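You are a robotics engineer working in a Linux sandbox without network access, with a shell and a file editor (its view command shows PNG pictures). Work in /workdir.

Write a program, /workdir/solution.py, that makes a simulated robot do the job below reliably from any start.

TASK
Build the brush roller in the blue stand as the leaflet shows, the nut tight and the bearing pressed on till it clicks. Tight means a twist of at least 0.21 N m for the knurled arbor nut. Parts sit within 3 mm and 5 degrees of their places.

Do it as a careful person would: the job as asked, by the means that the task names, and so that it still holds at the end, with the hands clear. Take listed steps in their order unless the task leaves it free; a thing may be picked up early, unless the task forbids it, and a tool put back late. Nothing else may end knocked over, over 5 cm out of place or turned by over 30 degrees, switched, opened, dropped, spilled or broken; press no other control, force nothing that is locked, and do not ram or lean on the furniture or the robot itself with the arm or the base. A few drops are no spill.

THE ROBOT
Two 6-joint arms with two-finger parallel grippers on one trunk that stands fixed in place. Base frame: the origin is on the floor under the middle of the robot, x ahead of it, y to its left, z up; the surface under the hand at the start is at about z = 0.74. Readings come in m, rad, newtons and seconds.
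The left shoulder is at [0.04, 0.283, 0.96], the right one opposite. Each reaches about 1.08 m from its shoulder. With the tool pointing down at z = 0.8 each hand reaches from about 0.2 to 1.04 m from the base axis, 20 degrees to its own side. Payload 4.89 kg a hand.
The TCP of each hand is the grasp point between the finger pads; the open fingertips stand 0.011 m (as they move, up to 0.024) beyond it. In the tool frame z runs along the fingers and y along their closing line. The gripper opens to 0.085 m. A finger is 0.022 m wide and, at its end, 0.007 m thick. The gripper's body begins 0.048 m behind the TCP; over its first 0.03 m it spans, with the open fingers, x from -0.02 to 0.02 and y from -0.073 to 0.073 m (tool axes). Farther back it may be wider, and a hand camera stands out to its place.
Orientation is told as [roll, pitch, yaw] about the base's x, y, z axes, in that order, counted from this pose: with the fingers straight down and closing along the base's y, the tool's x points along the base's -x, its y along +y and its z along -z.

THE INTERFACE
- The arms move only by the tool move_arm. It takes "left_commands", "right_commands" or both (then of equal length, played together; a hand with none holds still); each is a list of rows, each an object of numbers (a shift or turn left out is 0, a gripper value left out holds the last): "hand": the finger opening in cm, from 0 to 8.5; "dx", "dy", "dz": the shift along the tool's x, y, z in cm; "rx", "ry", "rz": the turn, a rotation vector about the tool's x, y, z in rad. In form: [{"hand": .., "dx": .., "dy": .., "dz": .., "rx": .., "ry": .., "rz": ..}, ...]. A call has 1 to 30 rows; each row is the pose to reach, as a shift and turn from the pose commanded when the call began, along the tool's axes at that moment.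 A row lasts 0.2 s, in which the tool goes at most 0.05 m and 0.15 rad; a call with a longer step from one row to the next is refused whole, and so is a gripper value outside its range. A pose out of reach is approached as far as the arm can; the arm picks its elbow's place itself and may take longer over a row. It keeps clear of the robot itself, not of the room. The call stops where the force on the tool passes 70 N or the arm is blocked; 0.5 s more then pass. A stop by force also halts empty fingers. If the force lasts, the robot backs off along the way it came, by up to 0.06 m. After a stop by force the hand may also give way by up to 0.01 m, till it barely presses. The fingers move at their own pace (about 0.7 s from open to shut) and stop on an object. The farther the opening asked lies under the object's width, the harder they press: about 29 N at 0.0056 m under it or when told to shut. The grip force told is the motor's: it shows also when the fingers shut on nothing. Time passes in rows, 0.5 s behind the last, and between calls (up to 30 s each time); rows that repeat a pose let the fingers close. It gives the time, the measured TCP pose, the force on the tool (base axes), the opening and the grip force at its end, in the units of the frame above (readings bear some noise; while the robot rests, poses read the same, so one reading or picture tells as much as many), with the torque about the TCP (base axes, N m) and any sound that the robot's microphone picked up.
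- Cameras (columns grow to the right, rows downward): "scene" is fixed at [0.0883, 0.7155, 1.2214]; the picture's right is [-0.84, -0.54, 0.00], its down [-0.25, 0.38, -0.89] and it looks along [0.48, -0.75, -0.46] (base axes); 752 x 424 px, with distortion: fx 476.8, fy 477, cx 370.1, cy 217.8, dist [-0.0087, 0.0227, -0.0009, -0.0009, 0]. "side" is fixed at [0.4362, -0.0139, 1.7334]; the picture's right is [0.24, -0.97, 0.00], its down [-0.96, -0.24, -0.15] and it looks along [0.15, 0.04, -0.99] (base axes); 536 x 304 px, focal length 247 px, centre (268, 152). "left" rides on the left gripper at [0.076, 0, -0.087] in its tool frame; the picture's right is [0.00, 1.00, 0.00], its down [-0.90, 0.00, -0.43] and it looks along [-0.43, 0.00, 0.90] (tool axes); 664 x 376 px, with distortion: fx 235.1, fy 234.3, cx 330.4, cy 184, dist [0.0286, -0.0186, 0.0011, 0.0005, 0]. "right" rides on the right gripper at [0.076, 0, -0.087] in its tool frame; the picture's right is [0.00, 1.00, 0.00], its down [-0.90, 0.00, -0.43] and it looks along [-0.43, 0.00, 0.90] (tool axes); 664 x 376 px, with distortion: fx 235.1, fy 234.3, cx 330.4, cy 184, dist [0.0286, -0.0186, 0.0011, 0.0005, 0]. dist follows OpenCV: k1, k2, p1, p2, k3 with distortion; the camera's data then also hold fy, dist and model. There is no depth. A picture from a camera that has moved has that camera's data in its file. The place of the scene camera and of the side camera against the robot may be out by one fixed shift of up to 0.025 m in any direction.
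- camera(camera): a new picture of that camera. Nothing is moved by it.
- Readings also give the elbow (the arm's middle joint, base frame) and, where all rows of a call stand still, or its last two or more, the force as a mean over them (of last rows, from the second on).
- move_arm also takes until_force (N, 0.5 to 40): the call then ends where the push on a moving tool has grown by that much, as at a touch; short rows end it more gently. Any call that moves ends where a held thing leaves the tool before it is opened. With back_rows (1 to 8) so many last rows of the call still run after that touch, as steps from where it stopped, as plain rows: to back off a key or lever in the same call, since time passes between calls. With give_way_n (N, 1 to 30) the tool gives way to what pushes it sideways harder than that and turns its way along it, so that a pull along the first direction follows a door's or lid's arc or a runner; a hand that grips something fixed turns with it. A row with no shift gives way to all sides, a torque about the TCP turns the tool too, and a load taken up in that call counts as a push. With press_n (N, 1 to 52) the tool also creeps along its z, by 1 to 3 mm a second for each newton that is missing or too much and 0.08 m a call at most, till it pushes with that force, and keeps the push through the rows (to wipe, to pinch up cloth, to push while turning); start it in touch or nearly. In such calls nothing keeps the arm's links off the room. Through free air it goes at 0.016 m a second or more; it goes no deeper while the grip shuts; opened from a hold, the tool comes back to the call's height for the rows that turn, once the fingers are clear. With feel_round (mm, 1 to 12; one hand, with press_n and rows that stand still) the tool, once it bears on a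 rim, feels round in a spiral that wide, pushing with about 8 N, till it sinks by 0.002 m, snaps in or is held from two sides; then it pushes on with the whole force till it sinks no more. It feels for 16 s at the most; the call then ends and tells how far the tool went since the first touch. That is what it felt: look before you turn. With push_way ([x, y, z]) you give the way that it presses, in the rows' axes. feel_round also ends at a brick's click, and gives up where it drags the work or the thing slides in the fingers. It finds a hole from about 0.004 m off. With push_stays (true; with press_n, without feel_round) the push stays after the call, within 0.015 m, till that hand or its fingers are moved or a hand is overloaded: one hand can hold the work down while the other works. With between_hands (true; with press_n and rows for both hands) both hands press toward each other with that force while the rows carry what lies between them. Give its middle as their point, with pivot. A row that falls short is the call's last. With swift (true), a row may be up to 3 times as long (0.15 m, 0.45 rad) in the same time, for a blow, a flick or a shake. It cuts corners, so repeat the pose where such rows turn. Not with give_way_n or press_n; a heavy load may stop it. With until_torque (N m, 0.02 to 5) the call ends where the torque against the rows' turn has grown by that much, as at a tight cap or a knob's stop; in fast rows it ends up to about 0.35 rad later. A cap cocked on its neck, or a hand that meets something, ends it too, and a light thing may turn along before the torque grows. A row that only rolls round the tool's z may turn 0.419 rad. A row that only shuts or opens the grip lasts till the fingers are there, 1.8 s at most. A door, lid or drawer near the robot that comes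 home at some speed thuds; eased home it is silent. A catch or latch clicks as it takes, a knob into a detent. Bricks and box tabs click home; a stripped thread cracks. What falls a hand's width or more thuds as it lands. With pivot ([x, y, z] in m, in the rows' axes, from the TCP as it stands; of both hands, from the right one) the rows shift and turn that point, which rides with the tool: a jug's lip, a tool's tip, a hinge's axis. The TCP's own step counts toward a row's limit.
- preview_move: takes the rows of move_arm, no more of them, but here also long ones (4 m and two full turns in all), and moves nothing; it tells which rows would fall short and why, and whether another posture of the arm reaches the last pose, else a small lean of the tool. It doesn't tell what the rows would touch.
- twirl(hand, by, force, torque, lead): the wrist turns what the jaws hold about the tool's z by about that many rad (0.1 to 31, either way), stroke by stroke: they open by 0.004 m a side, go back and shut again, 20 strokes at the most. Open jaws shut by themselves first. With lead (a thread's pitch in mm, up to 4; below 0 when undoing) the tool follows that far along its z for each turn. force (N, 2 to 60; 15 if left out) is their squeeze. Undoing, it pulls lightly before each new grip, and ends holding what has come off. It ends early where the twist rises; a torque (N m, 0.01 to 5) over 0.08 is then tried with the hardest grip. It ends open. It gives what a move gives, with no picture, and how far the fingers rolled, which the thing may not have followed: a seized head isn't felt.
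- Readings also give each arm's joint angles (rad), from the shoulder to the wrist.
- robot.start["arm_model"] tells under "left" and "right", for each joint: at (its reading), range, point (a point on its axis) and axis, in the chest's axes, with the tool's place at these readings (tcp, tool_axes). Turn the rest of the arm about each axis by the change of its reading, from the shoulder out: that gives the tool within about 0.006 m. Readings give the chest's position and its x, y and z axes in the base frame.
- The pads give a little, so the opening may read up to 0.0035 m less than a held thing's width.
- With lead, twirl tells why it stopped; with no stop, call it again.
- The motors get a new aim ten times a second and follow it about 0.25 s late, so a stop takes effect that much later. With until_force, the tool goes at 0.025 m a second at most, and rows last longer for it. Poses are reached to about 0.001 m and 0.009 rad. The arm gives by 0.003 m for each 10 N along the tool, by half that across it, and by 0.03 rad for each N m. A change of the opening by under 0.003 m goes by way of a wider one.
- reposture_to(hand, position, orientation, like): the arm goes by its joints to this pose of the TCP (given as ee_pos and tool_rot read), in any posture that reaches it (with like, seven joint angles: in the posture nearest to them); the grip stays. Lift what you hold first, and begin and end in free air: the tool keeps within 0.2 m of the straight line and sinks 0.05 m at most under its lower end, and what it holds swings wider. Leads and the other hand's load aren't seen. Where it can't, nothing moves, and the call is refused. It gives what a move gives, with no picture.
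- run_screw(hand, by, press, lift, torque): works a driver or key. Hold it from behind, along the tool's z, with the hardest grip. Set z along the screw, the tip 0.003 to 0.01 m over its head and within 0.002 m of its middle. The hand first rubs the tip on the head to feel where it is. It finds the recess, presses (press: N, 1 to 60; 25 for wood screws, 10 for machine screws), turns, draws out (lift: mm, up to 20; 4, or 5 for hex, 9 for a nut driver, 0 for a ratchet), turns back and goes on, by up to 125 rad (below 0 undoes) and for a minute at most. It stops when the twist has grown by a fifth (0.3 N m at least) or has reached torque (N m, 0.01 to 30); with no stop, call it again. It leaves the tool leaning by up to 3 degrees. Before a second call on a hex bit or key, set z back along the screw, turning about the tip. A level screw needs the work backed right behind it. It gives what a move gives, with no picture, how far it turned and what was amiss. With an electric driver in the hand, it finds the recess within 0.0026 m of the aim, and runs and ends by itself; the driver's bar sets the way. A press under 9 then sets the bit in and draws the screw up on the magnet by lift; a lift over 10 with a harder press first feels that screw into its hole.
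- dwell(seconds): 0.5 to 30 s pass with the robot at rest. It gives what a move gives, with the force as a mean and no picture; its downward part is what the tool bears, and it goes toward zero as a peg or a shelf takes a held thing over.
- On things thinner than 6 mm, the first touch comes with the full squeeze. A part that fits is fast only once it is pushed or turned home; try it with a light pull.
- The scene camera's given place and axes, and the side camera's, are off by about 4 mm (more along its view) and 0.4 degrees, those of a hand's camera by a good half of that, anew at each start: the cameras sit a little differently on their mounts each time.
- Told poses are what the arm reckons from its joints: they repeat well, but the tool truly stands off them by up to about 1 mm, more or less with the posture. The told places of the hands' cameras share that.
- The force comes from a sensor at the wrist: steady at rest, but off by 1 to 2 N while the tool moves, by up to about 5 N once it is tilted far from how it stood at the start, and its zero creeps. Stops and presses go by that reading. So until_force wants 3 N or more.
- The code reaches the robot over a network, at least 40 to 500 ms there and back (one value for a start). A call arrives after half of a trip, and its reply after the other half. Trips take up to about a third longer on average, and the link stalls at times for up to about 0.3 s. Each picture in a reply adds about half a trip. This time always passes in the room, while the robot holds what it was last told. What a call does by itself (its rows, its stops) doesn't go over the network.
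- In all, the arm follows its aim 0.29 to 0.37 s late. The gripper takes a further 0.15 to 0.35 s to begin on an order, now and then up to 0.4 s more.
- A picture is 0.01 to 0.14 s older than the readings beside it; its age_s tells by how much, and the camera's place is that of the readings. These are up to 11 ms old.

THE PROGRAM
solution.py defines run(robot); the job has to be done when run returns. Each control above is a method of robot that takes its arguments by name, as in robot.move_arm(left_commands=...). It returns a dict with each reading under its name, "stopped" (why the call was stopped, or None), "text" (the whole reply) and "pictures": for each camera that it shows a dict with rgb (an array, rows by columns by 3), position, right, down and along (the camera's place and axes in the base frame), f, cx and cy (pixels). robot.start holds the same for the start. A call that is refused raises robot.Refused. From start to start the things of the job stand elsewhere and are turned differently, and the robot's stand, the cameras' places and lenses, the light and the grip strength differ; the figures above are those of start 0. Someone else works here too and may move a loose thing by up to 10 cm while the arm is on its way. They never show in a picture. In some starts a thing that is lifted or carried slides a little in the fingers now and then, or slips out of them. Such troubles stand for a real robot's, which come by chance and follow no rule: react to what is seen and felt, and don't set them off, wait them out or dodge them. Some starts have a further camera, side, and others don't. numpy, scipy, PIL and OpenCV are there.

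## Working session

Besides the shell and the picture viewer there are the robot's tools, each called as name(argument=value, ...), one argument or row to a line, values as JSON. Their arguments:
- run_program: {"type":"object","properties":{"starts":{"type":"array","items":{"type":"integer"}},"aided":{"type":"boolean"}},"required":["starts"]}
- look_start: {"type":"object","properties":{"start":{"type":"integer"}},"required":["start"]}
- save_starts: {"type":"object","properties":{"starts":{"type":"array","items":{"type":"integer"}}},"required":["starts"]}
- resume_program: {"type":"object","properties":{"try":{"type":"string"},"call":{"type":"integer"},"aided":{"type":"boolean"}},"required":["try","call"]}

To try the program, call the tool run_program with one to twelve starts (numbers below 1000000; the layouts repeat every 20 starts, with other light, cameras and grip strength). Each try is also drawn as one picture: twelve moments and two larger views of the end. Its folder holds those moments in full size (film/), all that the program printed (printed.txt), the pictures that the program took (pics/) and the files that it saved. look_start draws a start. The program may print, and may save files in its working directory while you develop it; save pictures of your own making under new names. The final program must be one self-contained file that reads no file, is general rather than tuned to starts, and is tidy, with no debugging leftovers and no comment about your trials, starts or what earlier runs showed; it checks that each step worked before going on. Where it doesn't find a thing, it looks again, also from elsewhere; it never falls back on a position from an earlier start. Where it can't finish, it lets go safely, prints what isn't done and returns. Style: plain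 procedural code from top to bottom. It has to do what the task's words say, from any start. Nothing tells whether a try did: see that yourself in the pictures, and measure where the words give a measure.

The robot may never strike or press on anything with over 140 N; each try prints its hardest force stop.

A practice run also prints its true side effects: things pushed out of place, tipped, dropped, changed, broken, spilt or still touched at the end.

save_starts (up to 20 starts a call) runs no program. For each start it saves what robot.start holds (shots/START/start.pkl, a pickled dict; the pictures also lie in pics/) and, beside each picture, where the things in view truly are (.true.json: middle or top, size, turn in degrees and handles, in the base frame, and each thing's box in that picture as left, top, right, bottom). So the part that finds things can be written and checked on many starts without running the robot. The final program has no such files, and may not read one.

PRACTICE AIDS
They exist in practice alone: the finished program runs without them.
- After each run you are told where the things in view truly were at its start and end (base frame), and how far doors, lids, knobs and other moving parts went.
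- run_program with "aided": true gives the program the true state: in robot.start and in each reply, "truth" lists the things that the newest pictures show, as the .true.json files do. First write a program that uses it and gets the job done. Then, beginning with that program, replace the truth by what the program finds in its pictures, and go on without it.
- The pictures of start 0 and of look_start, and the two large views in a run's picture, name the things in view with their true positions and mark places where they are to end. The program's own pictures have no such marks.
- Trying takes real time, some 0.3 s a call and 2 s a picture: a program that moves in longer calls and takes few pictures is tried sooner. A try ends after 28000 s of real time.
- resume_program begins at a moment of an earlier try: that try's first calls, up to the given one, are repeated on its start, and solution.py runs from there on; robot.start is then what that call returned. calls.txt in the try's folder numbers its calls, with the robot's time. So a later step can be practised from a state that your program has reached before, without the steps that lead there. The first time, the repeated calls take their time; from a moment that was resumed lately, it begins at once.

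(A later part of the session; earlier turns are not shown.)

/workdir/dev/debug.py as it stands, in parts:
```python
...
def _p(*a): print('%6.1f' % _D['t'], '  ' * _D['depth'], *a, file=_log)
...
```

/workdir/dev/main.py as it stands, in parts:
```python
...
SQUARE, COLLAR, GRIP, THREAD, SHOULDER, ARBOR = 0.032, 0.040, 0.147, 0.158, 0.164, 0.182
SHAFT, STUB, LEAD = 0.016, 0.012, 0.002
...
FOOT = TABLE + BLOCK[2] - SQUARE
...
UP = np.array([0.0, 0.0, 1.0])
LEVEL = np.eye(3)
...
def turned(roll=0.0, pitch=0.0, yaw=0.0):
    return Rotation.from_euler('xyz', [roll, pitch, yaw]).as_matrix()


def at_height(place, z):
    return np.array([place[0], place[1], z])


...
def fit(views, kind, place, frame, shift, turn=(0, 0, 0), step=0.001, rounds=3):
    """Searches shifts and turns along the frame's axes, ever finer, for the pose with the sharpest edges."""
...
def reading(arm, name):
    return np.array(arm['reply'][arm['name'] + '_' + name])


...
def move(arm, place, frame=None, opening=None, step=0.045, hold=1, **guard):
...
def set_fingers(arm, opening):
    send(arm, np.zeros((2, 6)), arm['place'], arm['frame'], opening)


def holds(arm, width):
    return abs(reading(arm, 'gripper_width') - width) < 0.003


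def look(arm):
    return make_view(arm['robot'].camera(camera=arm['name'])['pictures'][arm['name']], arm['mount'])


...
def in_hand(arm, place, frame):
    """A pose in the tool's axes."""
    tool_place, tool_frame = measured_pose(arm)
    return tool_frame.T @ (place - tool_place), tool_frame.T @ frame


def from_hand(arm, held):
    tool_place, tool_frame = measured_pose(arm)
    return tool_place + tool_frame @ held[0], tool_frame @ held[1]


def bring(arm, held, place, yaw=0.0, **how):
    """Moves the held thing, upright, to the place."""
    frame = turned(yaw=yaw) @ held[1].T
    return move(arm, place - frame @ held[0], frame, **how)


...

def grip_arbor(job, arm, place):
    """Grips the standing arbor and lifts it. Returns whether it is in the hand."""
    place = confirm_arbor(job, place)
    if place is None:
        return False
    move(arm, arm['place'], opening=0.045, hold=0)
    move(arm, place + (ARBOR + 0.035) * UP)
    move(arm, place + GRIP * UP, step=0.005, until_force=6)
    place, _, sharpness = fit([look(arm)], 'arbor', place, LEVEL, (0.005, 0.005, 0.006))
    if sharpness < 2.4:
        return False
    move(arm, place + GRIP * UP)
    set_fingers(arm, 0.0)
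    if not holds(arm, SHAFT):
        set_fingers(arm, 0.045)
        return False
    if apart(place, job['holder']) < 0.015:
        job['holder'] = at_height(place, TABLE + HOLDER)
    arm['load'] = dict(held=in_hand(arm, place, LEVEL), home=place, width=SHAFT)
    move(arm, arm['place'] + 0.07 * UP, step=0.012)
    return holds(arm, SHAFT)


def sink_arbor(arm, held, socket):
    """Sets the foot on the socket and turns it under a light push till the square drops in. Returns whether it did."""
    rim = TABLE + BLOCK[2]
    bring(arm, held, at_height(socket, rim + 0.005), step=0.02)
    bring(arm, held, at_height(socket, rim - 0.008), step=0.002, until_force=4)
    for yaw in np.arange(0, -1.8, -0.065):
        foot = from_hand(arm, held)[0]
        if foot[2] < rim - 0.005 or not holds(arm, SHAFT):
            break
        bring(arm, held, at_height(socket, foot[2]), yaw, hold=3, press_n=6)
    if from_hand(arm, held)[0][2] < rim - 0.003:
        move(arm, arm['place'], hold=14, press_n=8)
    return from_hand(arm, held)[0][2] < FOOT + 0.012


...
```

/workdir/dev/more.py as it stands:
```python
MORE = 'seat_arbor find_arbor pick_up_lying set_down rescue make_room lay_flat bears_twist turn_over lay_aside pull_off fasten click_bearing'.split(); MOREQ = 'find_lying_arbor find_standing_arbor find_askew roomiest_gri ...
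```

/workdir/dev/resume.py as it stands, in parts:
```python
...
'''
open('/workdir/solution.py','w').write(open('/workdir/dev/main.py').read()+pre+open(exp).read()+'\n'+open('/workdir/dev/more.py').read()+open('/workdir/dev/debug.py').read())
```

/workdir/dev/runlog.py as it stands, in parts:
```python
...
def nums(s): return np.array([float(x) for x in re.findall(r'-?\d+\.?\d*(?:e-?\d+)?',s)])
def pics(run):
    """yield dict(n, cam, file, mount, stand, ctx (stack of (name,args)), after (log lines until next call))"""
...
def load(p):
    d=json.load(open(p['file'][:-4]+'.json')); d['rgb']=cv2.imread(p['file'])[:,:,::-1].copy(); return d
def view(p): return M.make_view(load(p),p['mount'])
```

```bash
cd /workdir && sed -n 80,165p runs/032_start73/log.txt | cut -c1-210; sed -n 478,566p runs/032_start73/log.txt | cut -c1-190
```

```text
  81.5      #45 move_ l [720.  259.2 895.6] [ 0.1 -0.1 -0.1] F [ 0.2 -0.3  0.7] Tz 0.0 w 45.3 0.2 {'until_force': 6} 
  81.5      #46 PIC left
  81.5      fit ((.) arbor) -> ([718.2 259.6 749.8] R[0. 0. 0.] 4.241)
  83.2      #47 move_ l [717.9 259.7 896.3] [ 0.1 -0.1 -0.1] F [ 0.1 -0.1 -0.6] Tz 0.0 w 45.3 0.1  
  85.0      #48 move_ l [717.9 259.7 896.4] [ 0.1 -0.1 -0.1] F [-0.3 -0.2  0.2] Tz 0.02 w 15.5 24.8  
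  87.3      #49 move_ l [718.2 259.4 966.2] [ 0.1 -0.1 -0.1] F [ 0.3 -0.7 -2.7] Tz 0.01 w 15.5 24.3  
  87.3    grip_arbor -> True
  87.3    seat_arbor (left)
  88.7      #50 move_ l [718.2 259.2 962.2] [ 0.1 -0.1 -0.1] F [ 0.6  0.  -2.1] Tz 0.02 w 15.5 24.9  
  92.8      #51 move_ l [710.5  99.6 961.5] [-0.2  0.2  0.4] F [ 1.1  0.4 -1.9] Tz 0.04 w 13.9 25.0  
  92.8      #52 PIC left
  92.8           TRUTH arbor [0.711, 0.104, 0.869] yaw -78.0 tilt 4 [0.777, 0.961]
  92.8      fit ((.) stand) -> ([649.4  99.4 740. ] R[0.  0.  0.3] 4.06)
  92.8      fit ((.) arbor) -> ([712.5 100.3 822.4] R[-0.3  0.3  0.5] 2.982)
  92.8      fit ((.) arbor) -> ([720.6 100.4 823.3] R[-0.3 -2.7  0.5] 3.145)
  92.8      sink_arbor (left ([ -2.4   1.1 139.1] R[179.9  -0.1 179.9]) [649.4  99.4 740. ])
  95.2        #53 move_ l [646.7  97.5 939.3] [ 0.1 -0.1 -0.1] F [-1.1 -0.3 10.5] Tz -0.01 w 13.9 24.6  
  96.8        #54 move_ l [646.8  97.9 937.4] [ 0.1  0.1 -0.1] F [ 0.6  0.  -0.4] Tz 0.02 w 14.3 24.4 {'until_force': 4} stopped in row 4 (left hand): the force on the tool changed by as much as was asked; the 
  98.4        #55 move_ l [646.7  97.9 937.4] [ 0.1  0.1 -0.1] F [0.1 0.2 3.1] Tz 0.02 w 14.3 24.9 {'press_n': 6} 
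 100.1        #56 move_ l [647.   98.4 937.4] [ 0.4 -0.6 -3.9] F [-0.8  0.6  4.8] Tz 0.03 w 14.3 24.6 {'press_n': 6} 
 101.8        #57 move_ l [646.5  98.  937. ] [ 0.2  0.  -7.3] F [-0.7  1.2  3.5] Tz 0.03 w 14.3 24.3 {'press_n': 6} 
 103.4        #58 move_ l [646.4  98.2 936.8] [  0.1  -0.2 -11.4] F [-1.   0.2  5.2] Tz 0.03 w 14.3 25.7 {'press_n': 6} 
 105.0        #59 move_ l [646.5  99.1 936.9] [  0.    0.  -15.1] F [0.  1.7 3.6] Tz 0.02 w 14.3 24.5 {'press_n': 6} 
 106.7        #60 move_ l [646.6  98.7 936.7] [  0.1  -0.3 -18.9] F [0.1 1.  2.8] Tz 0.03 w 14.3 25.2 {'press_n': 6} 
 108.3        #61 move_ l [646.6  99.2 936.6] [  0.2  -0.2 -22.2] F [0.  1.3 3.6] Tz 0.04 w 14.3 25.3 {'press_n': 6} 
 110.0        #62 move_ l [646.5  99.3 936.6] [  0.2  -0.1 -26. ] F [1.3 0.6 2.8] Tz 0.06 w 14.3 24.3 {'press_n': 6} 
 111.7        #63 move_ l [646.6  99.6 936.6] [  0.1  -0.1 -30. ] F [-0.5  1.   5.3] Tz 0.06 w 14.3 24.3 {'press_n': 6} 
 113.3        #64 move_ l [646.2  99.2 936.4] [  0.1  -0.1 -33.8] F [0.3 1.  5.3] Tz 0.07 w 14.3 24.7 {'press_n': 6} 
 115.0        #65 move_ l [646.1 100.2 936.1] [ -0.1  -0.2 -37.2] F [1.  1.2 3. ] Tz 0.06 w 14.3 24.7 {'press_n': 6} 
 116.6        #66 move_ l [646.3 100.4 935.9] [  0.3  -0.3 -41. ] F [1.7 1.8 2.6] Tz 0.09 w 14.3 24.9 {'press_n': 6} 
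 118.3        #67 move_ l [646.9 100.5 935.3] [  0.3   0.1 -44.9] F [0.1 1.  4.5] Tz 0.06 w 14.3 25.3 {'press_n': 6} 
 120.0        #68 move_ l [645.7  99.7 935.2] [ -0.1  -0.2 -48.7] F [0.1 1.4 3.2] Tz 0.04 w 14.3 25.0 {'press_n': 6} 
 121.6        #69 move_ l [646.7 101.  934.9] [ -0.1  -0.2 -52.2] F [-0.4  1.1  5.2] Tz 0.04 w 14.3 25.2 {'press_n': 6} 
 123.2        #70 move_ l [647.6 100.5 935. ] [  0.1   0.2 -56. ] F [0.3 1.1 3.1] Tz 0.06 w 14.3 24.7 {'press_n': 6} 
 124.8        #71 move_ l [646.3 100.9 934.6] [  0.1  -0.3 -59.4] F [0.5 1.2 4.7] Tz 0.02 w 14.3 24.5 {'press_n': 6} 
 126.5        #72 move_ l [647.2 101.6 934.6] [  0.2  -0.1 -63.4] F [1.3 0.4 2.8] Tz 0.08 w 14.3 24.5 {'press_n': 6} 
 128.1        #73 move_ l [646.6 101.  929.7] [ -0.3  -0.3 -67.4] F [ 0.5 -0.3 -2. ] Tz 0.01 w 13.9 24.8 {'press_n': 6} 
 129.7        #74 move_ l [647.5 101.7 923.7] [  0.4  -0.1 -70.7] F [-1.2  0.7  3.7] Tz 0.0 w 13.9 25.1 {'press_n': 6} 
 133.5        #75 move_ l [647.8 102.1 923.4] [  0.4  -0.1 -70.6] F [-0.9  0.9  5.5] Tz 0.02 w 13.9 25.1 {'press_n': 8} 
 133.5      sink_arbor -> False
 136.6      #76 move_ l [647.3 101.4 949.6] [ 0.3  0.2 -0.4] F [ 0.6 -0.4 -2.6] Tz 0.01 w 13.9 24.8  
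 139.0      #77 move_ l [709.6 100.2 954.9] [-0.1  0.   0. ] F [-0.2 -0.5 -1.4] Tz 0.03 w 13.9 24.9  
 139.0      #78 PIC left
 139.0           TRUTH arbor [0.729, 0.1, 0.868] yaw -79.0 tilt 17 [0.776, 0.96]
 139.0      fit ((.) stand) -> ([649.5  99.5 740. ] R[0.  0.  0.3] 4.083)
 139.0      fit ((.) arbor) -> ([717.  101.9 812.5] R[-0.2  0.1  0.1] 3.156)
 139.0      fit ((.) arbor) -> ([714.9 101.9 812.1] R[-0.2  1.1  0.1] 3.219)
 139.0      sink_arbor (left ([ -7.4   2.  142.4] R[179.9  -0.1 179.9]) [649.5  99.5 740. ])
 141.4        #79 move_ l [642.2  96.9 937.9] [-0.1 -0.2  0. ] F [ 0.7 -0.4 -1.4] Tz 0.01 w 13.9 24.0  
 142.9        #80 move_ l [642.6  96.8 936.6] [-0.1 -0.1  0. ] F [ 0.9 -0.6 -2.3] Tz 0.01 w 13.9 24.4 {'until_force': 4} stopped in row 4 (left hand): the force on the tool changed by as much as was asked; the 
 144.5        #81 move_ l [641.7  97.1 936.3] [-0.2 -0.3  0. ] F [-0.5 -0.8  3.8] Tz 0.01 w 13.9 24.7 {'press_n': 6} 
 146.1        #82 move_ l [641.2  97.6 936. ] [ 0.5 -0.4 -3.7] F [ 0.  -0.3  4. ] Tz 0.0 w 13.9 25.1 {'press_n': 6} 
 147.7        #83 move_ l [641.4  98.7 936.1] [ 0.2  0.4 -7.5] F [-1.   0.1  4.4] Tz 0.05 w 13.9 24.7 {'press_n': 6} 
 149.4        #84 move_ l [641.6  98.6 935.9] [  0.1  -0.1 -11.5] F [-0.1  0.7  2.9] Tz 0.05 w 13.9 24.8 {'press_n': 6} 
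 151.1        #85 move_ l [641.8  99.2 935.8] [  0.3  -0.2 -15. ] F [-0.8  0.2  5. ] Tz 0.03 w 13.9 24.7 {'press_n': 6} 
 152.7        #86 move_ l [641.5 100.1 935.5] [  0.1   0.  -18.5] F [-0.2  0.3  2.9] Tz 0.03 w 13.9 25.2 {'press_n': 6} 
 154.3        #87 move_ l [641.6  99.9 935.3] [  0.4  -0.2 -22.5] F [-0.3  0.7  3.4] Tz 0.04 w 14.3 24.9 {'press_n': 6} 
 155.9        #88 move_ l [641.2 100.9 935. ] [ -0.2  -0.3 -26.5] F [-1.1  0.8  5.3] Tz 0.06 w 14.3 24.8 {'press_n': 6} 
 157.6        #89 move_ l [641.6 101.8 934.8] [  0.1  -0.3 -29.9] F [-0.2  0.3  3.5] Tz 0.04 w 14.3 25.2 {'press_n': 6} 
 159.2        #90 move_ l [642.4 101.6 934.6] [  0.2   0.  -33.5] F [-0.6  0.2  3.2] Tz 0.03 w 14.3 24.5 {'press_n': 6} 
 160.8        #91 move_ l [642.8 102.  934.5] [ -0.1   0.  -37.2] F [-0.6  1.1  5.2] Tz 0.05 w 14.3 24.9 {'press_n': 6} 
 162.5        #92 move_ l [641.2 102.8 934. ] [  0.5  -0.1 -41.1] F [0.  1.5 4.5] Tz 0.11 w 14.3 24.8 {'press_n': 6} 
 164.1        #93 move_ l [642.9 103.7 933.8] [ -0.2  -0.2 -44.7] F [0.4 0.2 3. ] Tz 0.07 w 14.3 25.1 {'press_n': 6} 
 165.8        #94 move_ l [642.9 103.8 933.7] [  0.2  -0.3 -48.7] F [0.4 1.5 4.9] Tz 0.06 w 14.3 24.3 {'press_n': 6} 
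 167.4        #95 move_ l [642.7 103.3 933.5] [ -0.2  -0.2 -52.3] F [0.7 0.8 2.8] Tz 0.07 w 14.3 24.3 {'press_n': 6} 
 169.1        #96 move_ l [642.7 105.  933. ] [  0.1   0.  -55.9] F [0.2 0.4 4.1] Tz 0.05 w 14.3 24.4 {'press_n': 6} 
 170.7        #97 move_ l [644.3 105.4 932.8] [  0.4   0.  -59.9] F [0.2 0.5 3.6] Tz 0.06 w 14.3 25.0 {'press_n': 6} 
 172.3        #98 move_ l [643.6 104.4 927.5] [ -0.2  -0.1 -63.3] F [-0.2 -0.3 -2.1] Tz 0.03 w 13.9 24.5 {'press_n': 6} 
 173.9        #99 move_ l [644.9 106.  921.1] [  0.2   0.  -67.4] F [-0.3 -0.2  1.6] Tz 0.01 w 13.9 24.2 {'press_n': 6} 
 177.8        #100 move_ l [644.7 106.  911.2] [  0.1   0.  -67.4] F [-0.2 -0.5 -1.6] Tz 0.02 w 13.9 24.8 {'press_n': 8} 
 177.8      sink_arbor -> True
 179.6      #101 move_ l [644.7 105.9 911. ] [  0.1   0.  -67.4] F [ 0.3 -0.1  0.1] Tz 0.03 w 49.6 0.1  
 181.0      #102 move_ l [644.  106.4 984.6] [  0.2   0.  -67.4] F [ 0.4 -0.5 -0.1] Tz 0.01 w 49.6 0.1  
 182.5      #103 move_ l [644.5 106.3 985.3] [ 0.  -0.2  0.2] F [0.1 0.3 0.2] Tz 0.02 w 49.6 0.1  
 183.7      #104 move_ l [649.9  99.7 984.7] [-0.2 -0.1  0.1] F [-0.5 -0.2 -0.2] Tz 0.04 w 49.6 0.1  
 183.7      #105 PIC left
 183.7           TRUTH arbor [0.484, 0.009, 0.751] yaw -1.0 tilt 93 [0.727, 0.776]
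 183.7           TRUTH spacer ring [0.569, 0.087, 0.745] yaw -178.0 tilt 0 [0.74, 0.751]
 183.7           TRUTH ball bearing [0.614, 0.003, 0.745] yaw -101.0 tilt 0 [0.74, 0.75]
 183.7      fit ((.) arbor) -> ([652.3  99.6 758. ] R[0. 0. 0.] 1.486)
 183.7      fit ((.) arbor) -> ([647.6  99.7 790. ] R[0. 0. 0.] 1.732)
 183.7    seat_arbor -> False
 183.7    set_down (left)
 185.7      #106 move_ l [649.9  99.8 984.7] [-0.2 -0.1  0.1] F [-0.2 -0.4  0. ] Tz 0.02 w 63.5 0.1  
 187.9      #107 move_ l [649.9  99.8 984.8] [-0.2 -0.1  0.1] F [-0.3 -0.5 -0.1] Tz 0.0 w 85.3 0.0  
 187.9    find_arbor (left)
 730.7      #295 PIC left
 730.7      fit ((.) arbor) -> ([466.7 449.9 740.2] R[0. 0. 0.] 3.861)
 732.5      #296 move_ l [466.6 450.  887.8] [0.1 0.  0. ] F [ 0.1 -0.6  0.8] Tz 0.04 w 45.3 0.1  
 734.7      #297 move_ l [466.6 449.9 887.7] [0.1 0.  0. ] F [ 0.1 -0.9  0.7] Tz 0.03 w 15.5 24.7  
 736.9      #298 move_ l [466.  449.9 957.6] [0.1 0.  0. ] F [ 0.2  0.3 -2.9] Tz 0.0 w 15.5 24.5  
 736.9    grip_arbor -> True
 736.9    seat_arbor (left)
 738.4      #299 move_ l [466.1 450.  962.1] [0.1 0.  0. ] F [ 0.1 -0.1 -3.2] Tz 0.01 w 15.5 24.9  
 742.9      #300 move_ l [587.4 274.1 962.4] [0.1 0.  0. ] F [-0.5 -0.3 -1.7] Tz 0.02 w 15.5 25.0  
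 747.7      #301 move_ l [709.4  99.3 962.4] [0.1 0.  0. ] F [ 0.7  0.1 -1.8] Tz 0.01 w 15.5 24.4  
 747.7      #302 PIC left
 747.7           TRUTH arbor [0.709, 0.099, 0.906] yaw -13.0 tilt 0 [0.815, 0.997]
 747.7      fit ((.) stand) -> ([649.4  99.5 740. ] R[0.  0.  0.3] 3.992)
 747.7      fit ((.) arbor) -> ([708.4  98.8 815.9] R[0. 0. 0.] 4.589)
 747.7      fit ((.) arbor) -> ([707.8  98.8 815.3] R[-0.   0.5 -0. ] 4.688)
 747.7      sink_arbor (left ([  1.   -0.7 146.5] R[179.9   0.  180. ]) [649.4  99.5 740. ])
 750.1        #303 move_ l [650.1  99.8 942.2] [0.1 0.  0. ] F [ 1.2 -0.4 -2.3] Tz 0.04 w 15.5 25.4  
 752.1        #304 move_ l [650.   99.6 935.8] [0.1 0.  0. ] F [ 0.2  0.2 -2. ] Tz 0.02 w 15.5 25.0 {'until_force': 4} stopped in row 6 (left hand): the force on the tool changed by as much 
 753.7        #305 move_ l [651.   99.8 935.7] [0.1 0.  0.1] F [-0.4  0.1  3.4] Tz 0.05 w 15.5 24.6 {'press_n': 6} 
 755.3        #306 move_ l [650.4  99.9 936.2] [ 0.  -0.2 -3.8] F [ 0.7 -0.2  3.6] Tz 0.06 w 15.5 24.7 {'press_n': 6} 
 757.0        #307 move_ l [650.8  99.8 936.4] [ 0.   0.  -7.8] F [-0.1 -1.3  3.1] Tz 0.03 w 15.5 24.6 {'press_n': 6} 
 758.6        #308 move_ l [650.4 100.1 936.6] [  0.    0.1 -11.1] F [ 0.1 -1.2  3.3] Tz 0.03 w 15.5 24.9 {'press_n': 6} 
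 760.2        #309 move_ l [650.6 100.  936.7] [  0.    0.  -14.6] F [-0.8 -0.6  3.4] Tz 0.05 w 15.5 24.9 {'press_n': 6} 
 761.9        #310 move_ l [650.7  99.  936.5] [  0.3   0.2 -19. ] F [-1.  -0.2  3.1] Tz 0.04 w 15.5 24.9 {'press_n': 6} 
 763.5        #311 move_ l [650.   99.8 936.7] [  0.1  -0.2 -22. ] F [ 0.  -1.1  3.2] Tz 0.05 w 15.5 24.7 {'press_n': 6} 
 765.1        #312 move_ l [650.6  99.4 936.7] [  0.1   0.  -26.1] F [-0.8  0.1  4.3] Tz 0.03 w 15.5 24.5 {'press_n': 6} 
 766.8        #313 move_ l [650.4  99.6 936.8] [  0.   -0.2 -30.1] F [ 0.2 -0.6  3.9] Tz 0.03 w 15.5 24.8 {'press_n': 6} 
 768.5        #314 move_ l [650.8  98.7 936.6] [  0.2   0.4 -33.5] F [ 0.1 -1.2  2.8] Tz 0.02 w 15.5 24.3 {'press_n': 6} 
 770.2        #315 move_ l [650.2  99.5 936.7] [  0.1   0.  -37. ] F [ 0.1 -1.4  3.9] Tz 0.02 w 15.5 24.9 {'press_n': 6} 
 771.8        #316 move_ l [650.3  99.4 936.6] [  0.1   0.  -41. ] F [-0.7 -0.1  3.7] Tz 0.03 w 15.5 24.8 {'press_n': 6} 
 773.4        #317 move_ l [650.6  99.3 936.5] [  0.    0.  -44.8] F [-0.6 -0.2  3.8] Tz 0.01 w 15.5 24.7 {'press_n': 6} 
 775.1        #318 move_ l [650.7  99.1 936.5] [  0.1   0.  -48.3] F [-0.6 -0.1  3.7] Tz 0.04 w 15.5 24.9 {'press_n': 6} 
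 776.7        #319 move_ l [650.3  98.7 936.4] [  0.2   0.1 -52.2] F [-0.1  0.1  4.8] Tz 0.02 w 15.5 24.8 {'press_n': 6} 
 778.3        #320 move_ l [650.3  98.7 936.2] [  0.2   0.1 -55.8] F [-0.8  0.2  3.6] Tz 0.01 w 15.5 24.5 {'press_n': 6} 
 780.0        #321 move_ l [650.2  99.2 936. ] [  0.2  -0.1 -59.8] F [-0.7  0.2  4.4] Tz 0.0 w 15.5 24.5 {'press_n': 6} 
 781.6        #322 move_ l [650.4  98.8 935.7] [  0.2   0.  -63.2] F [0.  0.4 3.9] Tz 0.0 w 15.5 24.3 {'press_n': 6} 
 783.3        #323 move_ l [650.1  98.8 935.3] [  0.2   0.  -66.8] F [0.2 0.1 2.8] Tz 0.02 w 15.5 24.8 {'press_n': 6} 
 785.0        #324 move_ l [650.   98.7 934.9] [  0.2   0.  -70.9] F [-0.5 -1.1  3. ] Tz 0.0 w 15.5 24.4 {'press_n': 6} 
 786.6        #325 move_ l [649.8  98.7 934.5] [  0.1  -0.1 -74.5] F [-0.1  0.3  4.2] Tz -0.03 w 15.5 25.0 {'press_n': 6} 
 788.2        #326 move_ l [650.1  98.2 926.6] [ -0.1   0.2 -78.1] F [ 0.2 -0.6 -1.5] Tz 0.04 w 15.5 24.8 {'press_n': 6} 
 792.0        #327 move_ l [650.4  98.2 919.4] [ -0.1   0.2 -78.1] F [-0.6  0.3  6.3] Tz 0.01 w 15.5 24.9 {'press_n': 8} 
 792.0      sink_arbor -> False
 795.2      #328 move_ l [650.2  97.9 958.5] [0.1 0.1 0. ] F [-0.7 -0.2 -3. ] Tz 0.03 w 15.2 24.7  
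 797.5      #329 move_ l [709.5  99.7 958.8] [-0.2 -0.1 -0.1] F [ 0.  -0.7 -3.1] Tz 0.05 w 15.2 24.3  
 797.5      #330 PIC left
 797.5           TRUTH arbor [0.709, 0.1, 0.884] yaw -79.0 tilt 1 [0.793, 0.975]
 797.5      fit ((.) stand) -> ([649.3  99.4 740. ] R[0.  0.  0.3] 4.112)
 797.5      fit ((.) arbor) -> ([706.1  99.3 803.6] R[-0.3 -0.1 -0.1] 3.225)
 797.5      fit ((.) arbor) -> ([708.9  99.2 799.3] R[-0.3 -2.1 -0.1] 3.957)
 797.5      sink_arbor (left ([ -1.1   0.  159.5] R[179.9   2.8 180. ]) [649.3  99.4 740. ])
 799.8        #331 move_ l [655.4  99.4 954.6] [0.1 2.7 0. ] F [-0.4 -0.5  3.7] Tz 0.03 w 15.2 25.4  
 801.3        #332 move_ l [655.   99.2 954.6] [0.1 2.8 0. ] F [ 0.4 -0.6 -1.7] Tz 0.01 w 15.2 24.6 {'until_force': 4} stopped in row 3 (left hand): the force on the tool changed by as much 
 802.9        #333 move_ l [656.8  99.1 954.6] [0.2 2.7 0. ] F [-0.9  0.   4.1] Tz 0.04 w 15.2 25.1 {'press_n': 6} 
 804.6        #334 move_ l [656.5  99.  954.5] [ 0.1  3.  -3.7] F [-0.6  0.3  3.7] Tz 0.06 w 15.2 25.0 {'press_n': 6} 
 806.2        #335 move_ l [656.   98.1 954.6] [ 0.3  3.  -7.4] F [-1.2  0.4  3.8] Tz 0.05 w 15.2 24.6 {'press_n': 6} 
 807.9        #336 move_ l [655.5  98.5 954.4] [ -0.2   2.8 -11.3] F [-1.1  0.9  4.7] Tz 0.07 w 15.5 24.7 {'press_n': 6} 
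 809.5        #337 move_ l [655.8  97.2 954.4] [  0.3   2.8 -14.9] F [-0.6  0.6  4.6] Tz 0.05 w 15.5 25.0 {'press_n': 6} 
 811.1        #338 move_ l [655.6  96.4 954.5] [  0.2   2.8 -18.6] F [0.2 1.7 5.1] Tz 0.04 w 15.5 24.9 {'press_n': 6} 
 812.8        #339 move_ l [655.5  96.8 954.5] [  0.2   2.9 -22.5] F [-0.6  1.2  4. ] Tz 0.06 w 15.5 25.0 {'press_n': 6} 
 814.4        #340 move_ l [655.6  96.3 954.4] [  0.1   2.8 -25.9] F [-0.2  1.2  4.4] Tz 0.07 w 15.5 24.9 {'press_n': 6} 
 816.1        #341 move_ l [654.9  96.1 954.3] [  0.1   2.9 -29.6] F [0.4 0.9 2.8] Tz 0.05 w 15.5 24.5 {'press_n': 6} 
 817.8        #342 move_ l [655.   94.9 954.2] [  0.    2.6 -33.9] F [0.5 0.1 2.9] Tz 0.04 w 15.5 24.5 {'press_n': 6} 
 819.4        #343 move_ l [654.6  94.8 954.2] [  0.1   2.6 -37. ] F [0.4 1.1 3.3] Tz 0.07 w 15.5 24.6 {'press_n': 6} 
 821.0        #344 move_ l [654.6  94.4 954.2] [  0.    3.2 -41.2] F [-0.2  1.5  4.6] Tz 0.06 w 15.5 25.2 {'press_n': 6} 
 822.8        #345 move_ l [653.6  94.7 954.1] [  0.2   2.6 -44.7] F [-0.1  1.1  3.7] Tz 0.05 w 15.5 24.1 {'press_n': 6} 
 824.4        #346 move_ l [653.9  93.4 954.3] [  0.1   3.2 -48.2] F [0.5 1.3 3.5] Tz 0.07 w 15.5 25.0 {'press_n': 6} 
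 826.1        #347 move_ l [653.   94.3 954. ] [  0.    2.6 -52.2] F [1.2 1.3 3.1] Tz 0.07 w 15.5 24.6 {'press_n': 6} 
 827.8        #348 move_ l [652.5  93.6 954.1] [  0.4   2.6 -56.1] F [-0.1  1.1  4.9] Tz 0.06 w 15.5 24.8 {'press_n': 6} 
 829.4        #349 move_ l [653.   93.3 954.2] [  0.2   3.1 -59.2] F [0.8 1.4 2.8] Tz 0.06 w 15.5 24.8 {'press_n': 6} 
 831.0        #350 move_ l [651.4  92.8 953.8] [  0.1   2.8 -63.7] F [-0.1  0.2  5.2] Tz 0.03 w 15.5 25.1 {'press_n': 6} 
 832.7        #351 move_ l [652.2  93.1 953.8] [ -0.1   2.7 -66.9] F [0.3 1.1 4.5] Tz 0.06 w 15.5 24.4 {'press_n': 6} 
 834.4        #352 move_ l [651.3  92.7 953.9] [  0.1   2.9 -70.8] F [0.9 0.4 4.8] Tz 0.06 w 15.5 25.5 {'press_n': 6} 
 836.0        #353 move_ l [650.3  92.7 953.7] [  0.    2.8 -74.1] F [1.1 0.8 2.8] Tz 0.06 w 15.5 24.7 {'press_n': 6} 
 837.6        #354 move_ l [650.5  93.  953.7] [  0.4   2.7 -78.5] F [0.4 0.9 2.9] Tz 0.05 w 15.5 24.5 {'press_n': 6} 
 839.2        #355 move_ l [649.8  92.4 953.7] [ -0.1   3.  -81.9] F [0.6 0.5 5.2] Tz 0.06 w 15.5 24.4 {'press_n': 6} 
 840.9        #356 move_ l [649.5  92.4 946.4] [ -0.1   3.  -85.9] F [ 0.2 -1.1 -1.6] Tz 0.03 w 15.2 24.4 {'press_n': 6} 
 842.5        #357 move_ l [649.2  93.1 937.6] [ -0.1   2.8 -89.4] F [-0.4  0.  -1. ] Tz 0.03 w 15.2 24.8 {'press_n': 6} 
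 846.4        #358 move_ l [648.9  93.9 923.4] [  0.1   2.9 -89.4] F [0.1 0.4 3.9] Tz 0.04 w 15.2 24.8 {'press_n': 8} 
 846.4      sink_arbor -> True
 848.7      #359 move_ l [648.7  94.  923.4] [ -0.1   2.9 -89.4] F [0.4 0.4 0.2] Tz 0.03 w 49.9 0.1  
 850.0      #360 move_ l [648.7  94.4 981.4] [  0.    2.9 -89.4] F [-0.1  0.3 -0.8] Tz -0.01 w 49.9 0.1  
 851.7      #361 move_ l [648.2  94.4 981.6] [ 2.8 -0.1  0.4] F [ 0.   0.1 -0.5] Tz 0.02 w 49.9 0.1  
 853.0      #362 move_ l [650.1  99.1 983.7] [-0.2 -0.2  0.3] F [-0.1  0.   0. ] Tz 0.01 w 49.9 0.1  
 853.0      #363 PIC left
 853.0           TRUTH arbor [0.646, 0.168, 0.782] yaw 179.0 tilt 114 [0.73, 0.834]
 853.0      fit ((.) arbor) -> ([652.3 101.3 758. ] R[0. 0. 0.] 1.675)
 853.0      fit ((.) arbor) -> ([651.4 100.1 790. ] R[0. 0. 0.] 1.887)
 853.0    seat_arbor -> False
 853.0    set_down (left)
```

```bash
cd /workdir && cat > dev/t_slide2.py <<'E'
import sys,glob,pickle; sys.path.insert(0,'/workdir/dev')
from main import *
from runlog import *
from multiprocessing import Pool
cv2.setNumThreads(1)
np.set_printoptions(precision=1,suppress=True,linewidth=200)
C=pickle.load(open('/tmp/slide.pkl','rb'))
def f(p):
    v=view(p); fr=turned(*p['rot']); foot=p['tcp']-GRIP*fr[:,2]
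    a,_,s=fit([v],'arbor',foot,fr,(0.004,0.001,0.008))
    b,_,t=fit([v],'arbor',foot-0.018*fr[:,2],fr,(0.004,0.001,0.007))
    tr='' if not p['truth'] else 'truth mid %s tilt %d'%((p['truth'][0]-(foot+0.091*UP))*1000,p['truth'][1])
    return t/s,'%.2f %s #%d w %.1f narrow %s %.2f low %s %.2f %s'%(t/s,p['run'],p['n'],p['w'],(a-foot)*1000,s,(b-foot)*1000,t,tr)
for _,l in sorted(Pool(2).map(f,C),reverse=True)[:16]: print(l)
E
python3 dev/t_slide2.py
```

```text
1.19 032_start73 #330 w 15.2 narrow [-3.4  0.3 -8.2] 3.25 low [ -0.7   0.6 -17.6] 3.88 truth mid [ -0.8   0.8 -18.8] tilt 1
1.15 032_start73 #52 w 13.9 narrow [-1.8 -0.1 -7.2] 2.82 low [  0.6  -0.3 -17.9] 3.25 truth mid [  1.    4.9 -36.5] tilt 4
1.10 032_start73 #78 w 13.9 narrow [-2.2  0.1 -7.7] 2.81 low [  0.4  -0.1 -16.2] 3.08 truth mid [ 19.4   0.1 -30.9] tilt 17
0.94 028_start112 #52 w 15.6 narrow [ 2.9 -0.4 -2.1] 3.98 low [  4.3  -0.1 -26.1] 3.73 
0.93 032_start79 #52 w 15.6 narrow [-4.9  0.1  5.8] 3.53 low [  3.9  -0.  -25.3] 3.29 truth mid [ 1.6  0.5 -1.4] tilt 1
0.89 031_start72 #87 w 15.7 narrow [ 0.8  0.7 -0.2] 4.21 low [  3.    0.5 -24.8] 3.74 truth mid [ 1.6  0.4 -1.4] tilt 1
0.89 029_start132 #52 w 15.7 narrow [ 1.3 -0.1 -1.1] 3.95 low [  4.3   0.4 -26.2] 3.50 
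0.88 026_start72 #52 w 15.7 narrow [ 2.2 -0.1 -1.7] 4.12 low [  4.6   0.4 -26.3] 3.64 truth mid [ 2.6  0.7 -2.1] tilt 1
0.88 029_start135 #52 w 15.6 narrow [ 1.9  0.5 -1.1] 3.67 low [  4.9   0.8 -26.3] 3.24 
0.88 032_start64 #52 w 15.6 narrow [ 1.8 -0.  -0.8] 3.48 low [  3.6   0.  -25. ] 3.05 truth mid [ 1.6  0.4 -2.4] tilt 1
0.87 032_start72 #52 w 15.7 narrow [ 0.1  0.4 -0.6] 4.19 low [  2.5   0.3 -25.2] 3.66 truth mid [ 1.7  0.6 -2.5] tilt 1
0.87 027_start87 #66 w 15.6 narrow [ 0.7  0.1 -0.3] 3.51 low [  2.   -0.  -23.9] 3.06 truth mid [ 2.6  0.1 -1.8] tilt 1
0.86 027_start79 #83 w 15.6 narrow [-0.7  0.2  0.6] 3.72 low [  2.2   0.  -24.6] 3.22 truth mid [ 0.7 -0.4 -0.4] tilt 0
0.86 027_start64 #52 w 15.6 narrow [ 2.3 -0.2 -0.9] 3.57 low [  4.4   0.3 -25.3] 3.08 truth mid [ 1.3  0.6 -2. ] tilt 0
0.86 022_start62 #52 w 15.6 narrow [ 2.7  0.2 -1.7] 4.17 low [  4.7   1.1 -26.3] 3.59 truth mid [ 2.6  0.2 -1.4] tilt 0
0.86 022_start60 #52 w 15.6 narrow [ 0.8  0.3 -0.4] 4.26 low [  3.7   0.5 -26.3] 3.67 truth mid [-0.1 -0.7 -0.7] tilt 0
```

```bash
cd /workdir && python3 - <<'E'
p='dev/main.py'; s=open(p).read()
def rep(a,b,n=1):
    global s
    assert s.count(a)==n,(a,s.count(a))
    s=s.replace(a,b)
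rep('''def grip_arbor(job, arm, place):
''','''def holds_shaft(arm):
    """Whether the fingers are still on the arbor's shaft and have not slid to its thinner top."""
    return abs(reading(arm, 'gripper_width') - arm['load']['width']) < 0.001


def grip_arbor(job, arm, place):
''')
rep('''    arm['load'] = dict(held=in_hand(arm, place, LEVEL), home=place, width=SHAFT)
    move(arm, arm['place'] + 0.07 * UP, step=0.012)
    return holds(arm, SHAFT)
''','''    arm['load'] = dict(held=in_hand(arm, place, LEVEL), home=place, width=reading(arm, 'gripper_width'))
    move(arm, arm['place'] + 0.07 * UP, step=0.012)
    return holds_shaft(arm)
''')
rep('''        if foot[2] < rim - 0.005 or not holds(arm, SHAFT):
            break
        bring(arm, held, at_height(socket, foot[2]), yaw, hold=3, press_n=6)
    if from_hand(arm, held)[0][2] < rim - 0.003:
        move(arm, arm['place'], hold=14, press_n=8)
    return from_hand(arm, held)[0][2] < FOOT + 0.012
''','''        if foot[2] < rim - 0.005 or not holds_shaft(arm):
            break
        bring(arm, held, at_height(socket, foot[2]), yaw, hold=3, press_n=6)
    if holds_shaft(arm):
        move(arm, arm['place'], hold=14, press_n=8)
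    # Once this deep, an arbor that binds in the hand slides home when it is let go.
    return from_hand(arm, held)[0][2] < rim - 0.01
''')
rep('''            if not holds(arm, SHAFT):
                return False
        view = look(arm)
        socket = fit([view], 'stand', arm['stand'], job['stand'][1], (0.002, 0.002, 0))[0]
        *steady, sharpness = fit([view], 'arbor', *from_hand(arm, held), (0.004, 0.001, 0.008))
''','''            if not holds_shaft(arm):
                return False
        view, (foot, frame) = look(arm), from_hand(arm, held)
        socket = fit([view], 'stand', arm['stand'], job['stand'][1], (0.002, 0.002, 0))[0]
        poses = [fit([view], 'arbor', foot - slid * UP, frame, (0.004, 0.001, 0.008)) for slid in (0.0, 0.016)]
        *steady, sharpness = max(poses, key=lambda pose: pose[2])
''')
rep('''        if not holds(arm, SHAFT):
            break
    return False
''','''        if not holds_shaft(arm):
            break
    return False
''')
open(p,'w').write(s)
E
sed -n '/^def holds_shaft/,/^def find_arbor/p' dev/main.py; cat dev/exp_drop4.py
```

```text
def holds_shaft(arm):
    """Whether the fingers are still on the arbor's shaft and have not slid to its thinner top."""
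    return abs(reading(arm, 'gripper_width') - arm['load']['width']) < 0.001


def grip_arbor(job, arm, place):
    """Grips the standing arbor and lifts it. Returns whether it is in the hand."""
    place = confirm_arbor(job, place)
    if place is None:
        return False
    move(arm, arm['place'], opening=0.045, hold=0)
    move(arm, place + (ARBOR + 0.035) * UP)
    move(arm, place + GRIP * UP, step=0.005, until_force=6)
    place, _, sharpness = fit([look(arm)], 'arbor', place, LEVEL, (0.005, 0.005, 0.006))
    if sharpness < 2.4:
        return False
    move(arm, place + GRIP * UP)
    set_fingers(arm, 0.0)
    if not holds(arm, SHAFT):
        set_fingers(arm, 0.045)
        return False
    if apart(place, job['holder']) < 0.015:
        job['holder'] = at_height(place, TABLE + HOLDER)
    arm['load'] = dict(held=in_hand(arm, place, LEVEL), home=place, width=reading(arm, 'gripper_width'))
    move(arm, arm['place'] + 0.07 * UP, step=0.012)
    return holds_shaft(arm)


def sink_arbor(arm, held, socket):
    """Sets the foot on the socket and turns it under a light push till the square drops in. Returns whether it did."""
    rim = TABLE + BLOCK[2]
    bring(arm, held, at_height(socket, rim + 0.005), step=0.02)
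    bring(arm, held, at_height(socket, rim - 0.008), step=0.002, until_force=4)
    for yaw in np.arange(0, -1.8, -0.065):
        foot = from_hand(arm, held)[0]
        if foot[2] < rim - 0.005 or not holds_shaft(arm):
            break
        bring(arm, held, at_height(socket, foot[2]), yaw, hold=3, press_n=6)
    if holds_shaft(arm):
        move(arm, arm['place'], hold=14, press_n=8)
    # Once this deep, an arbor that binds in the hand slides home when it is let go.
    return from_hand(arm, held)[0][2] < rim - 0.01


def seat_arbor(job, arm):
    """Carries the arbor to the stand, measures both in one picture and sinks it in. Returns whether it sits there."""
    for _ in range(3):
        held = arm['load']['held']
        for spot in (arm['place'], arm['stand'] + [0.06, 0, 0]):
            move(arm, at_height(spot, TABLE + BLOCK[2] + 0.025 + held[0][2]), DOWN, step=0.012, hold=2)
            if not holds_shaft(arm):
                return False
        view, (foot, frame) = look(arm), from_hand(arm, held)
        socket = fit([view], 'stand', arm['stand'], job['stand'][1], (0.002, 0.002, 0))[0]
        poses = [fit([view], 'arbor', foot - slid * UP, frame, (0.004, 0.001, 0.008)) for slid in (0.0, 0.016)]
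        *steady, sharpness = max(poses, key=lambda pose: pose[2])
        foot, tilted, best = fit([view], 'arbor', *steady, (0.012, 0, 0.003), (0, 0.08, 0))
        held = in_hand(arm, *((foot + [0.002, 0, 0], tilted @ turned(pitch=-0.015)) if best > 1.07 * sharpness else steady))
        arm['load']['held'] = held
        if sink_arbor(arm, held, socket):
            set_fingers(arm, 0.05)
            arm['load'] = None
            travel(arm, arm['stand'])
            view, foot = look(arm), at_height(arm['stand'], FOOT)
            seated, perched = (fit([view], 'arbor', foot + lift * UP, LEVEL, (0.001, 0.001, 0))[2] for lift in (0.0, SQUARE))
            return seated > max(2.4, perched)
        if not holds_shaft(arm):
            break
    return False


def find_arbor(job, arm):


_thread = thread_on
_fetch = fetch
_X = dict(job=None, rng=None, done=set(), n=0)
def fetch(job, kind):
    _X['job'] = job
    return _fetch(job, kind)
def thread_on(arm, kind, seat):
    job = _X['job']
    if _X['rng'] is None:
        _X['rng'] = np.random.default_rng(int(arm['robot'].start['pictures']['left']['rgb'].astype(int).sum()))
    rng = _X['rng']; key = (kind, round(seat, 3))
    if key in _X['done'] or not holds(arm, arm['load']['width']): return _thread(arm, kind, seat)
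    _X['done'].add(key)
    if rng.random() > (0.9 if kind in ("nut", "bearing") else 0.2): return _thread(arm, kind, seat)
    r = PARTS[kind]['radius']; a = rng.uniform(0, 2 * np.pi); d = np.array([np.cos(a), np.sin(a), 0])
    if rng.random() < 0.45:
        aim = at_height(job['holder'] + d * rng.uniform(0.01, 0.035 + 0.5 * r), TABLE + 0.08); mode = 'holder'
    else:
        stand, frame = job['stand']
        local = d / np.max(np.abs(d[:2]) / PLATE[:2])
        aim = at_height(stand + frame @ (local + d * rng.uniform(-0.004, 0.8 * r)), TABLE + 0.09); mode = 'plate'
    travel(arm, aim)
    yaw, gap = clear_yaw(job, arm, aim, 2 * r + 0.01)
    while gap < 0.004 and aim[2] < TRAVEL - 0.03:
        aim = aim + 0.02 * UP; yaw, gap = clear_yaw(job, arm, aim, 2 * r + 0.01)
    turn_to(arm, yaw); move(arm, aim, turned(yaw=yaw) @ DOWN, step=0.02, until_force=6)
    _p('DROP', kind, mode, _f(aim), 'stand', _f(arm['stand']), _f(job['stand'][1]), 'holder', _f(job['holder']))
    set_fingers(arm, 2 * r + 0.01); rise(arm); set_fingers(arm, 0.0)
    return _thread(arm, kind, seat)
```

```bash
cd /workdir && cat dev/runlog.py && cat > dev/t_seat6.py <<'E'
import sys,glob,pickle; sys.path.insert(0,'/workdir/dev')
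from main import *
from runlog import *
from multiprocessing import Pool
cv2.setNumThreads(1)
np.set_printoptions(precision=1,suppress=True,linewidth=200)
runs=[r.split('/')[-2] for r in sorted(glob.glob('/workdir/runs/0[23][0-9]_*/log.txt')) if int(r.split('/')[-2][:3])>=22]
C=[]
for r in runs:
    for p in pics(r):
        if p['ctx'] and p['ctx'][-1].startswith('seat_arbor') and not any('stand' in a and 'fit' in a for a in p['after']):
            m=[re.search(r'fit .*-> \(\[(.*?)\] R.*\] ([\d.]+)\)',a) for a in p['after']]; m=[x for x in m if x]
            if m: p['foot']=nums(m[0][1])/1000; p['s']=[float(x[2]) for x in m]; C.append(p)
def f(p):
    v=view(p); foot=p['foot']
    a,_,s=fit([v],'arbor',foot,LEVEL,(0.001,0.001,0.002))
    b,_,t=fit([v],'arbor',foot+0.021*UP,LEVEL,(0.001,0.001,0.013))
    return t/s,'%.2f %s #%d seated %s %.2f raised %s %.2f %s'%(t/s,p['run'],p['n'],(a-foot)*1000,s,(b-foot)*1000,t,p['s'])
R=sorted(Pool(2).map(f,C),reverse=True)
for _,l in R[:14]+R[-3:]: print(l)
print(len(R))
E
python3 dev/t_seat6.py
```

```text
import re,glob,json,numpy as np,cv2,sys
sys.path.insert(0,'/workdir/dev')
import main as M
def nums(s): return np.array([float(x) for x in re.findall(r'-?\d+\.?\d*(?:e-?\d+)?',s)])
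def pics(run):
    """yield dict(n, cam, file, mount, stand, ctx (stack of (name,args)), after (log lines until next call))"""
    L=open(f'/workdir/runs/{run}/log.txt').read().split('\n')
    files=sorted((f for f in glob.glob(f'/workdir/runs/{run}/pics/*.png') if not f.split('/')[-1].startswith('000')),key=lambda f:int(f.split('/')[-1].split('_')[0]))
    mount={'left':np.zeros(6),'right':np.zeros(6)}; stand={}; ctx=[]; i=0; cam=None
    for j,l in enumerate(L):
        if len(l)<8 or not re.match(r'\s*\d+\.\d ',l): continue
        body=l[7:]; depth=(len(body)-len(body.lstrip())-1)//2; body=body.strip()
        m=re.match(r'#(\d+) PIC (\w+)',body)
        if m:
            cam=m[2]; after=[]
            for k in L[j+1:]:
                if '#' in k[:24]: break
                after.append(k[7:].strip())
            if i<len(files): yield dict(run=run,n=int(m[1]),cam=cam,file=files[i],mount=mount.get(cam),stand=stand.get(cam),ctx=[c for d,c in ctx if d<depth],after=after)
            i+=1
        elif body.startswith('fit_mount'):
            r=body.split('->')[1]; v=re.findall(r'\[([^\]]*)\]',r); mount[cam]=nums(v[0])/1000; stand[cam]=nums(v[1])/1000
        elif re.match(r'\w+ \(',body) and '->' not in body:
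            ctx=[(d,c) for d,c in ctx if d<depth]+[(depth,body)]
def load(p):
    d=json.load(open(p['file'][:-4]+'.json')); d['rgb']=cv2.imread(p['file'])[:,:,::-1].copy(); return d
def view(p): return M.make_view(load(p),p['mount'])
1.37 032_start73 #363 seated [-0.6  1.9  1.1] 1.73 raised [ 1.1 -2.3 19.9] 2.38 [1.675, 1.887]
1.34 032_start73 #105 seated [ 1.1  1.1 -1.6] 1.52 raised [ 1.9  0.1 19.7] 2.05 [1.486, 1.732]
0.99 022_start60 #64 seated [-1.7 -0.1  3.3] 3.54 raised [-2.   0.  24.3] 3.50 [3.461, 2.588]
0.98 027_start80 #64 seated [-1.4  0.   3.3] 3.11 raised [ 1.4  1.2 18.2] 3.05 [2.973, 2.409]
0.98 029_start126 #64 seated [-1.3  0.1  3.3] 3.50 raised [-1.8 -0.1 29.3] 3.41 [3.39, 3.245]
0.97 031_start81 #64 seated [-1.2  0.1  2.7] 3.22 raised [-2.   0.   6.7] 3.12 [3.162, 2.229]
0.97 027_start79 #95 seated [-1.4  0.   3. ] 3.65 raised [-1.9 -0.1  6.7] 3.53 [3.53, 2.904]
0.97 030_start81 #64 seated [-1.8 -0.1  3.3] 3.20 raised [-1.9  0.   6.7] 3.10 [3.154, 2.148]
0.97 027_start82 #64 seated [-1.8 -0.1  3.3] 3.07 raised [-2.1 -0.2  6.7] 2.97 [2.996, 1.956]
0.97 026_start61 #64 seated [-1.4  0.   3.3] 3.28 raised [-2.3  0.   6.7] 3.17 [3.115, 2.266]
0.96 027_start83 #64 seated [-1.4  0.1  3.3] 3.33 raised [-2.3  0.   6.7] 3.21 [3.247, 1.998]
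0.96 026_start60 #64 seated [-1.4  0.   3.3] 3.56 raised [-1.9  0.4 24.3] 3.42 [3.485, 2.902]
0.96 031_start63 #64 seated [-1.3  0.   3.1] 3.36 raised [-2.3  0.2  6.7] 3.22 [3.265, 2.052]
0.96 027_start86 #64 seated [-1.4  0.2  3.3] 3.54 raised [-1.9  0.2 29.3] 3.39 [3.418, 2.984]
0.85 028_start119 #96 seated [-1.6  0.1  3.3] 3.64 raised [-1.9  0.3 28.3] 3.09 [3.459, 2.726]
0.83 032_start79 #64 seated [-1.4  0.   3. ] 3.53 raised [-2.3  0.  34.3] 2.92 [3.432, 2.867]
0.82 027_start85 #64 seated [-1.3  0.7  1.3] 3.75 raised [ 0.8  0.  16.4] 3.09 [3.67, 2.297]
93
```

```bash
cd /workdir && cat > dev/exp_slide.py <<'E'

ORDER = ('flange',)
_X = dict(n=0)
_seat = seat_arbor
_grip = grip_arbor
def grip_arbor(job, arm, place):
    ok = _grip(job, arm, place)
    _X['n'] += 1
    if ok and _X['n'] == 1:
        rng = np.random.default_rng(int(arm['robot'].start['pictures']['left']['rgb'].astype(int).sum()))
        s = rng.uniform(0.008, 0.03)
        _p('SLIDE', s)
        move(arm, arm['place'] - 0.075 * UP, step=0.004, until_force=4)
        set_fingers(arm, 0.03)
        move(arm, arm['place'] + s * UP)
        set_fingers(arm, 0.0)
        move(arm, arm['place'] + (0.07 - s) * UP, step=0.012)
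        return holds_shaft(arm)
    return ok
E
cat dev/main.py dev/exp_slide.py dev/more.py dev/debug.py > solution.py
```

```text
(no output)
```

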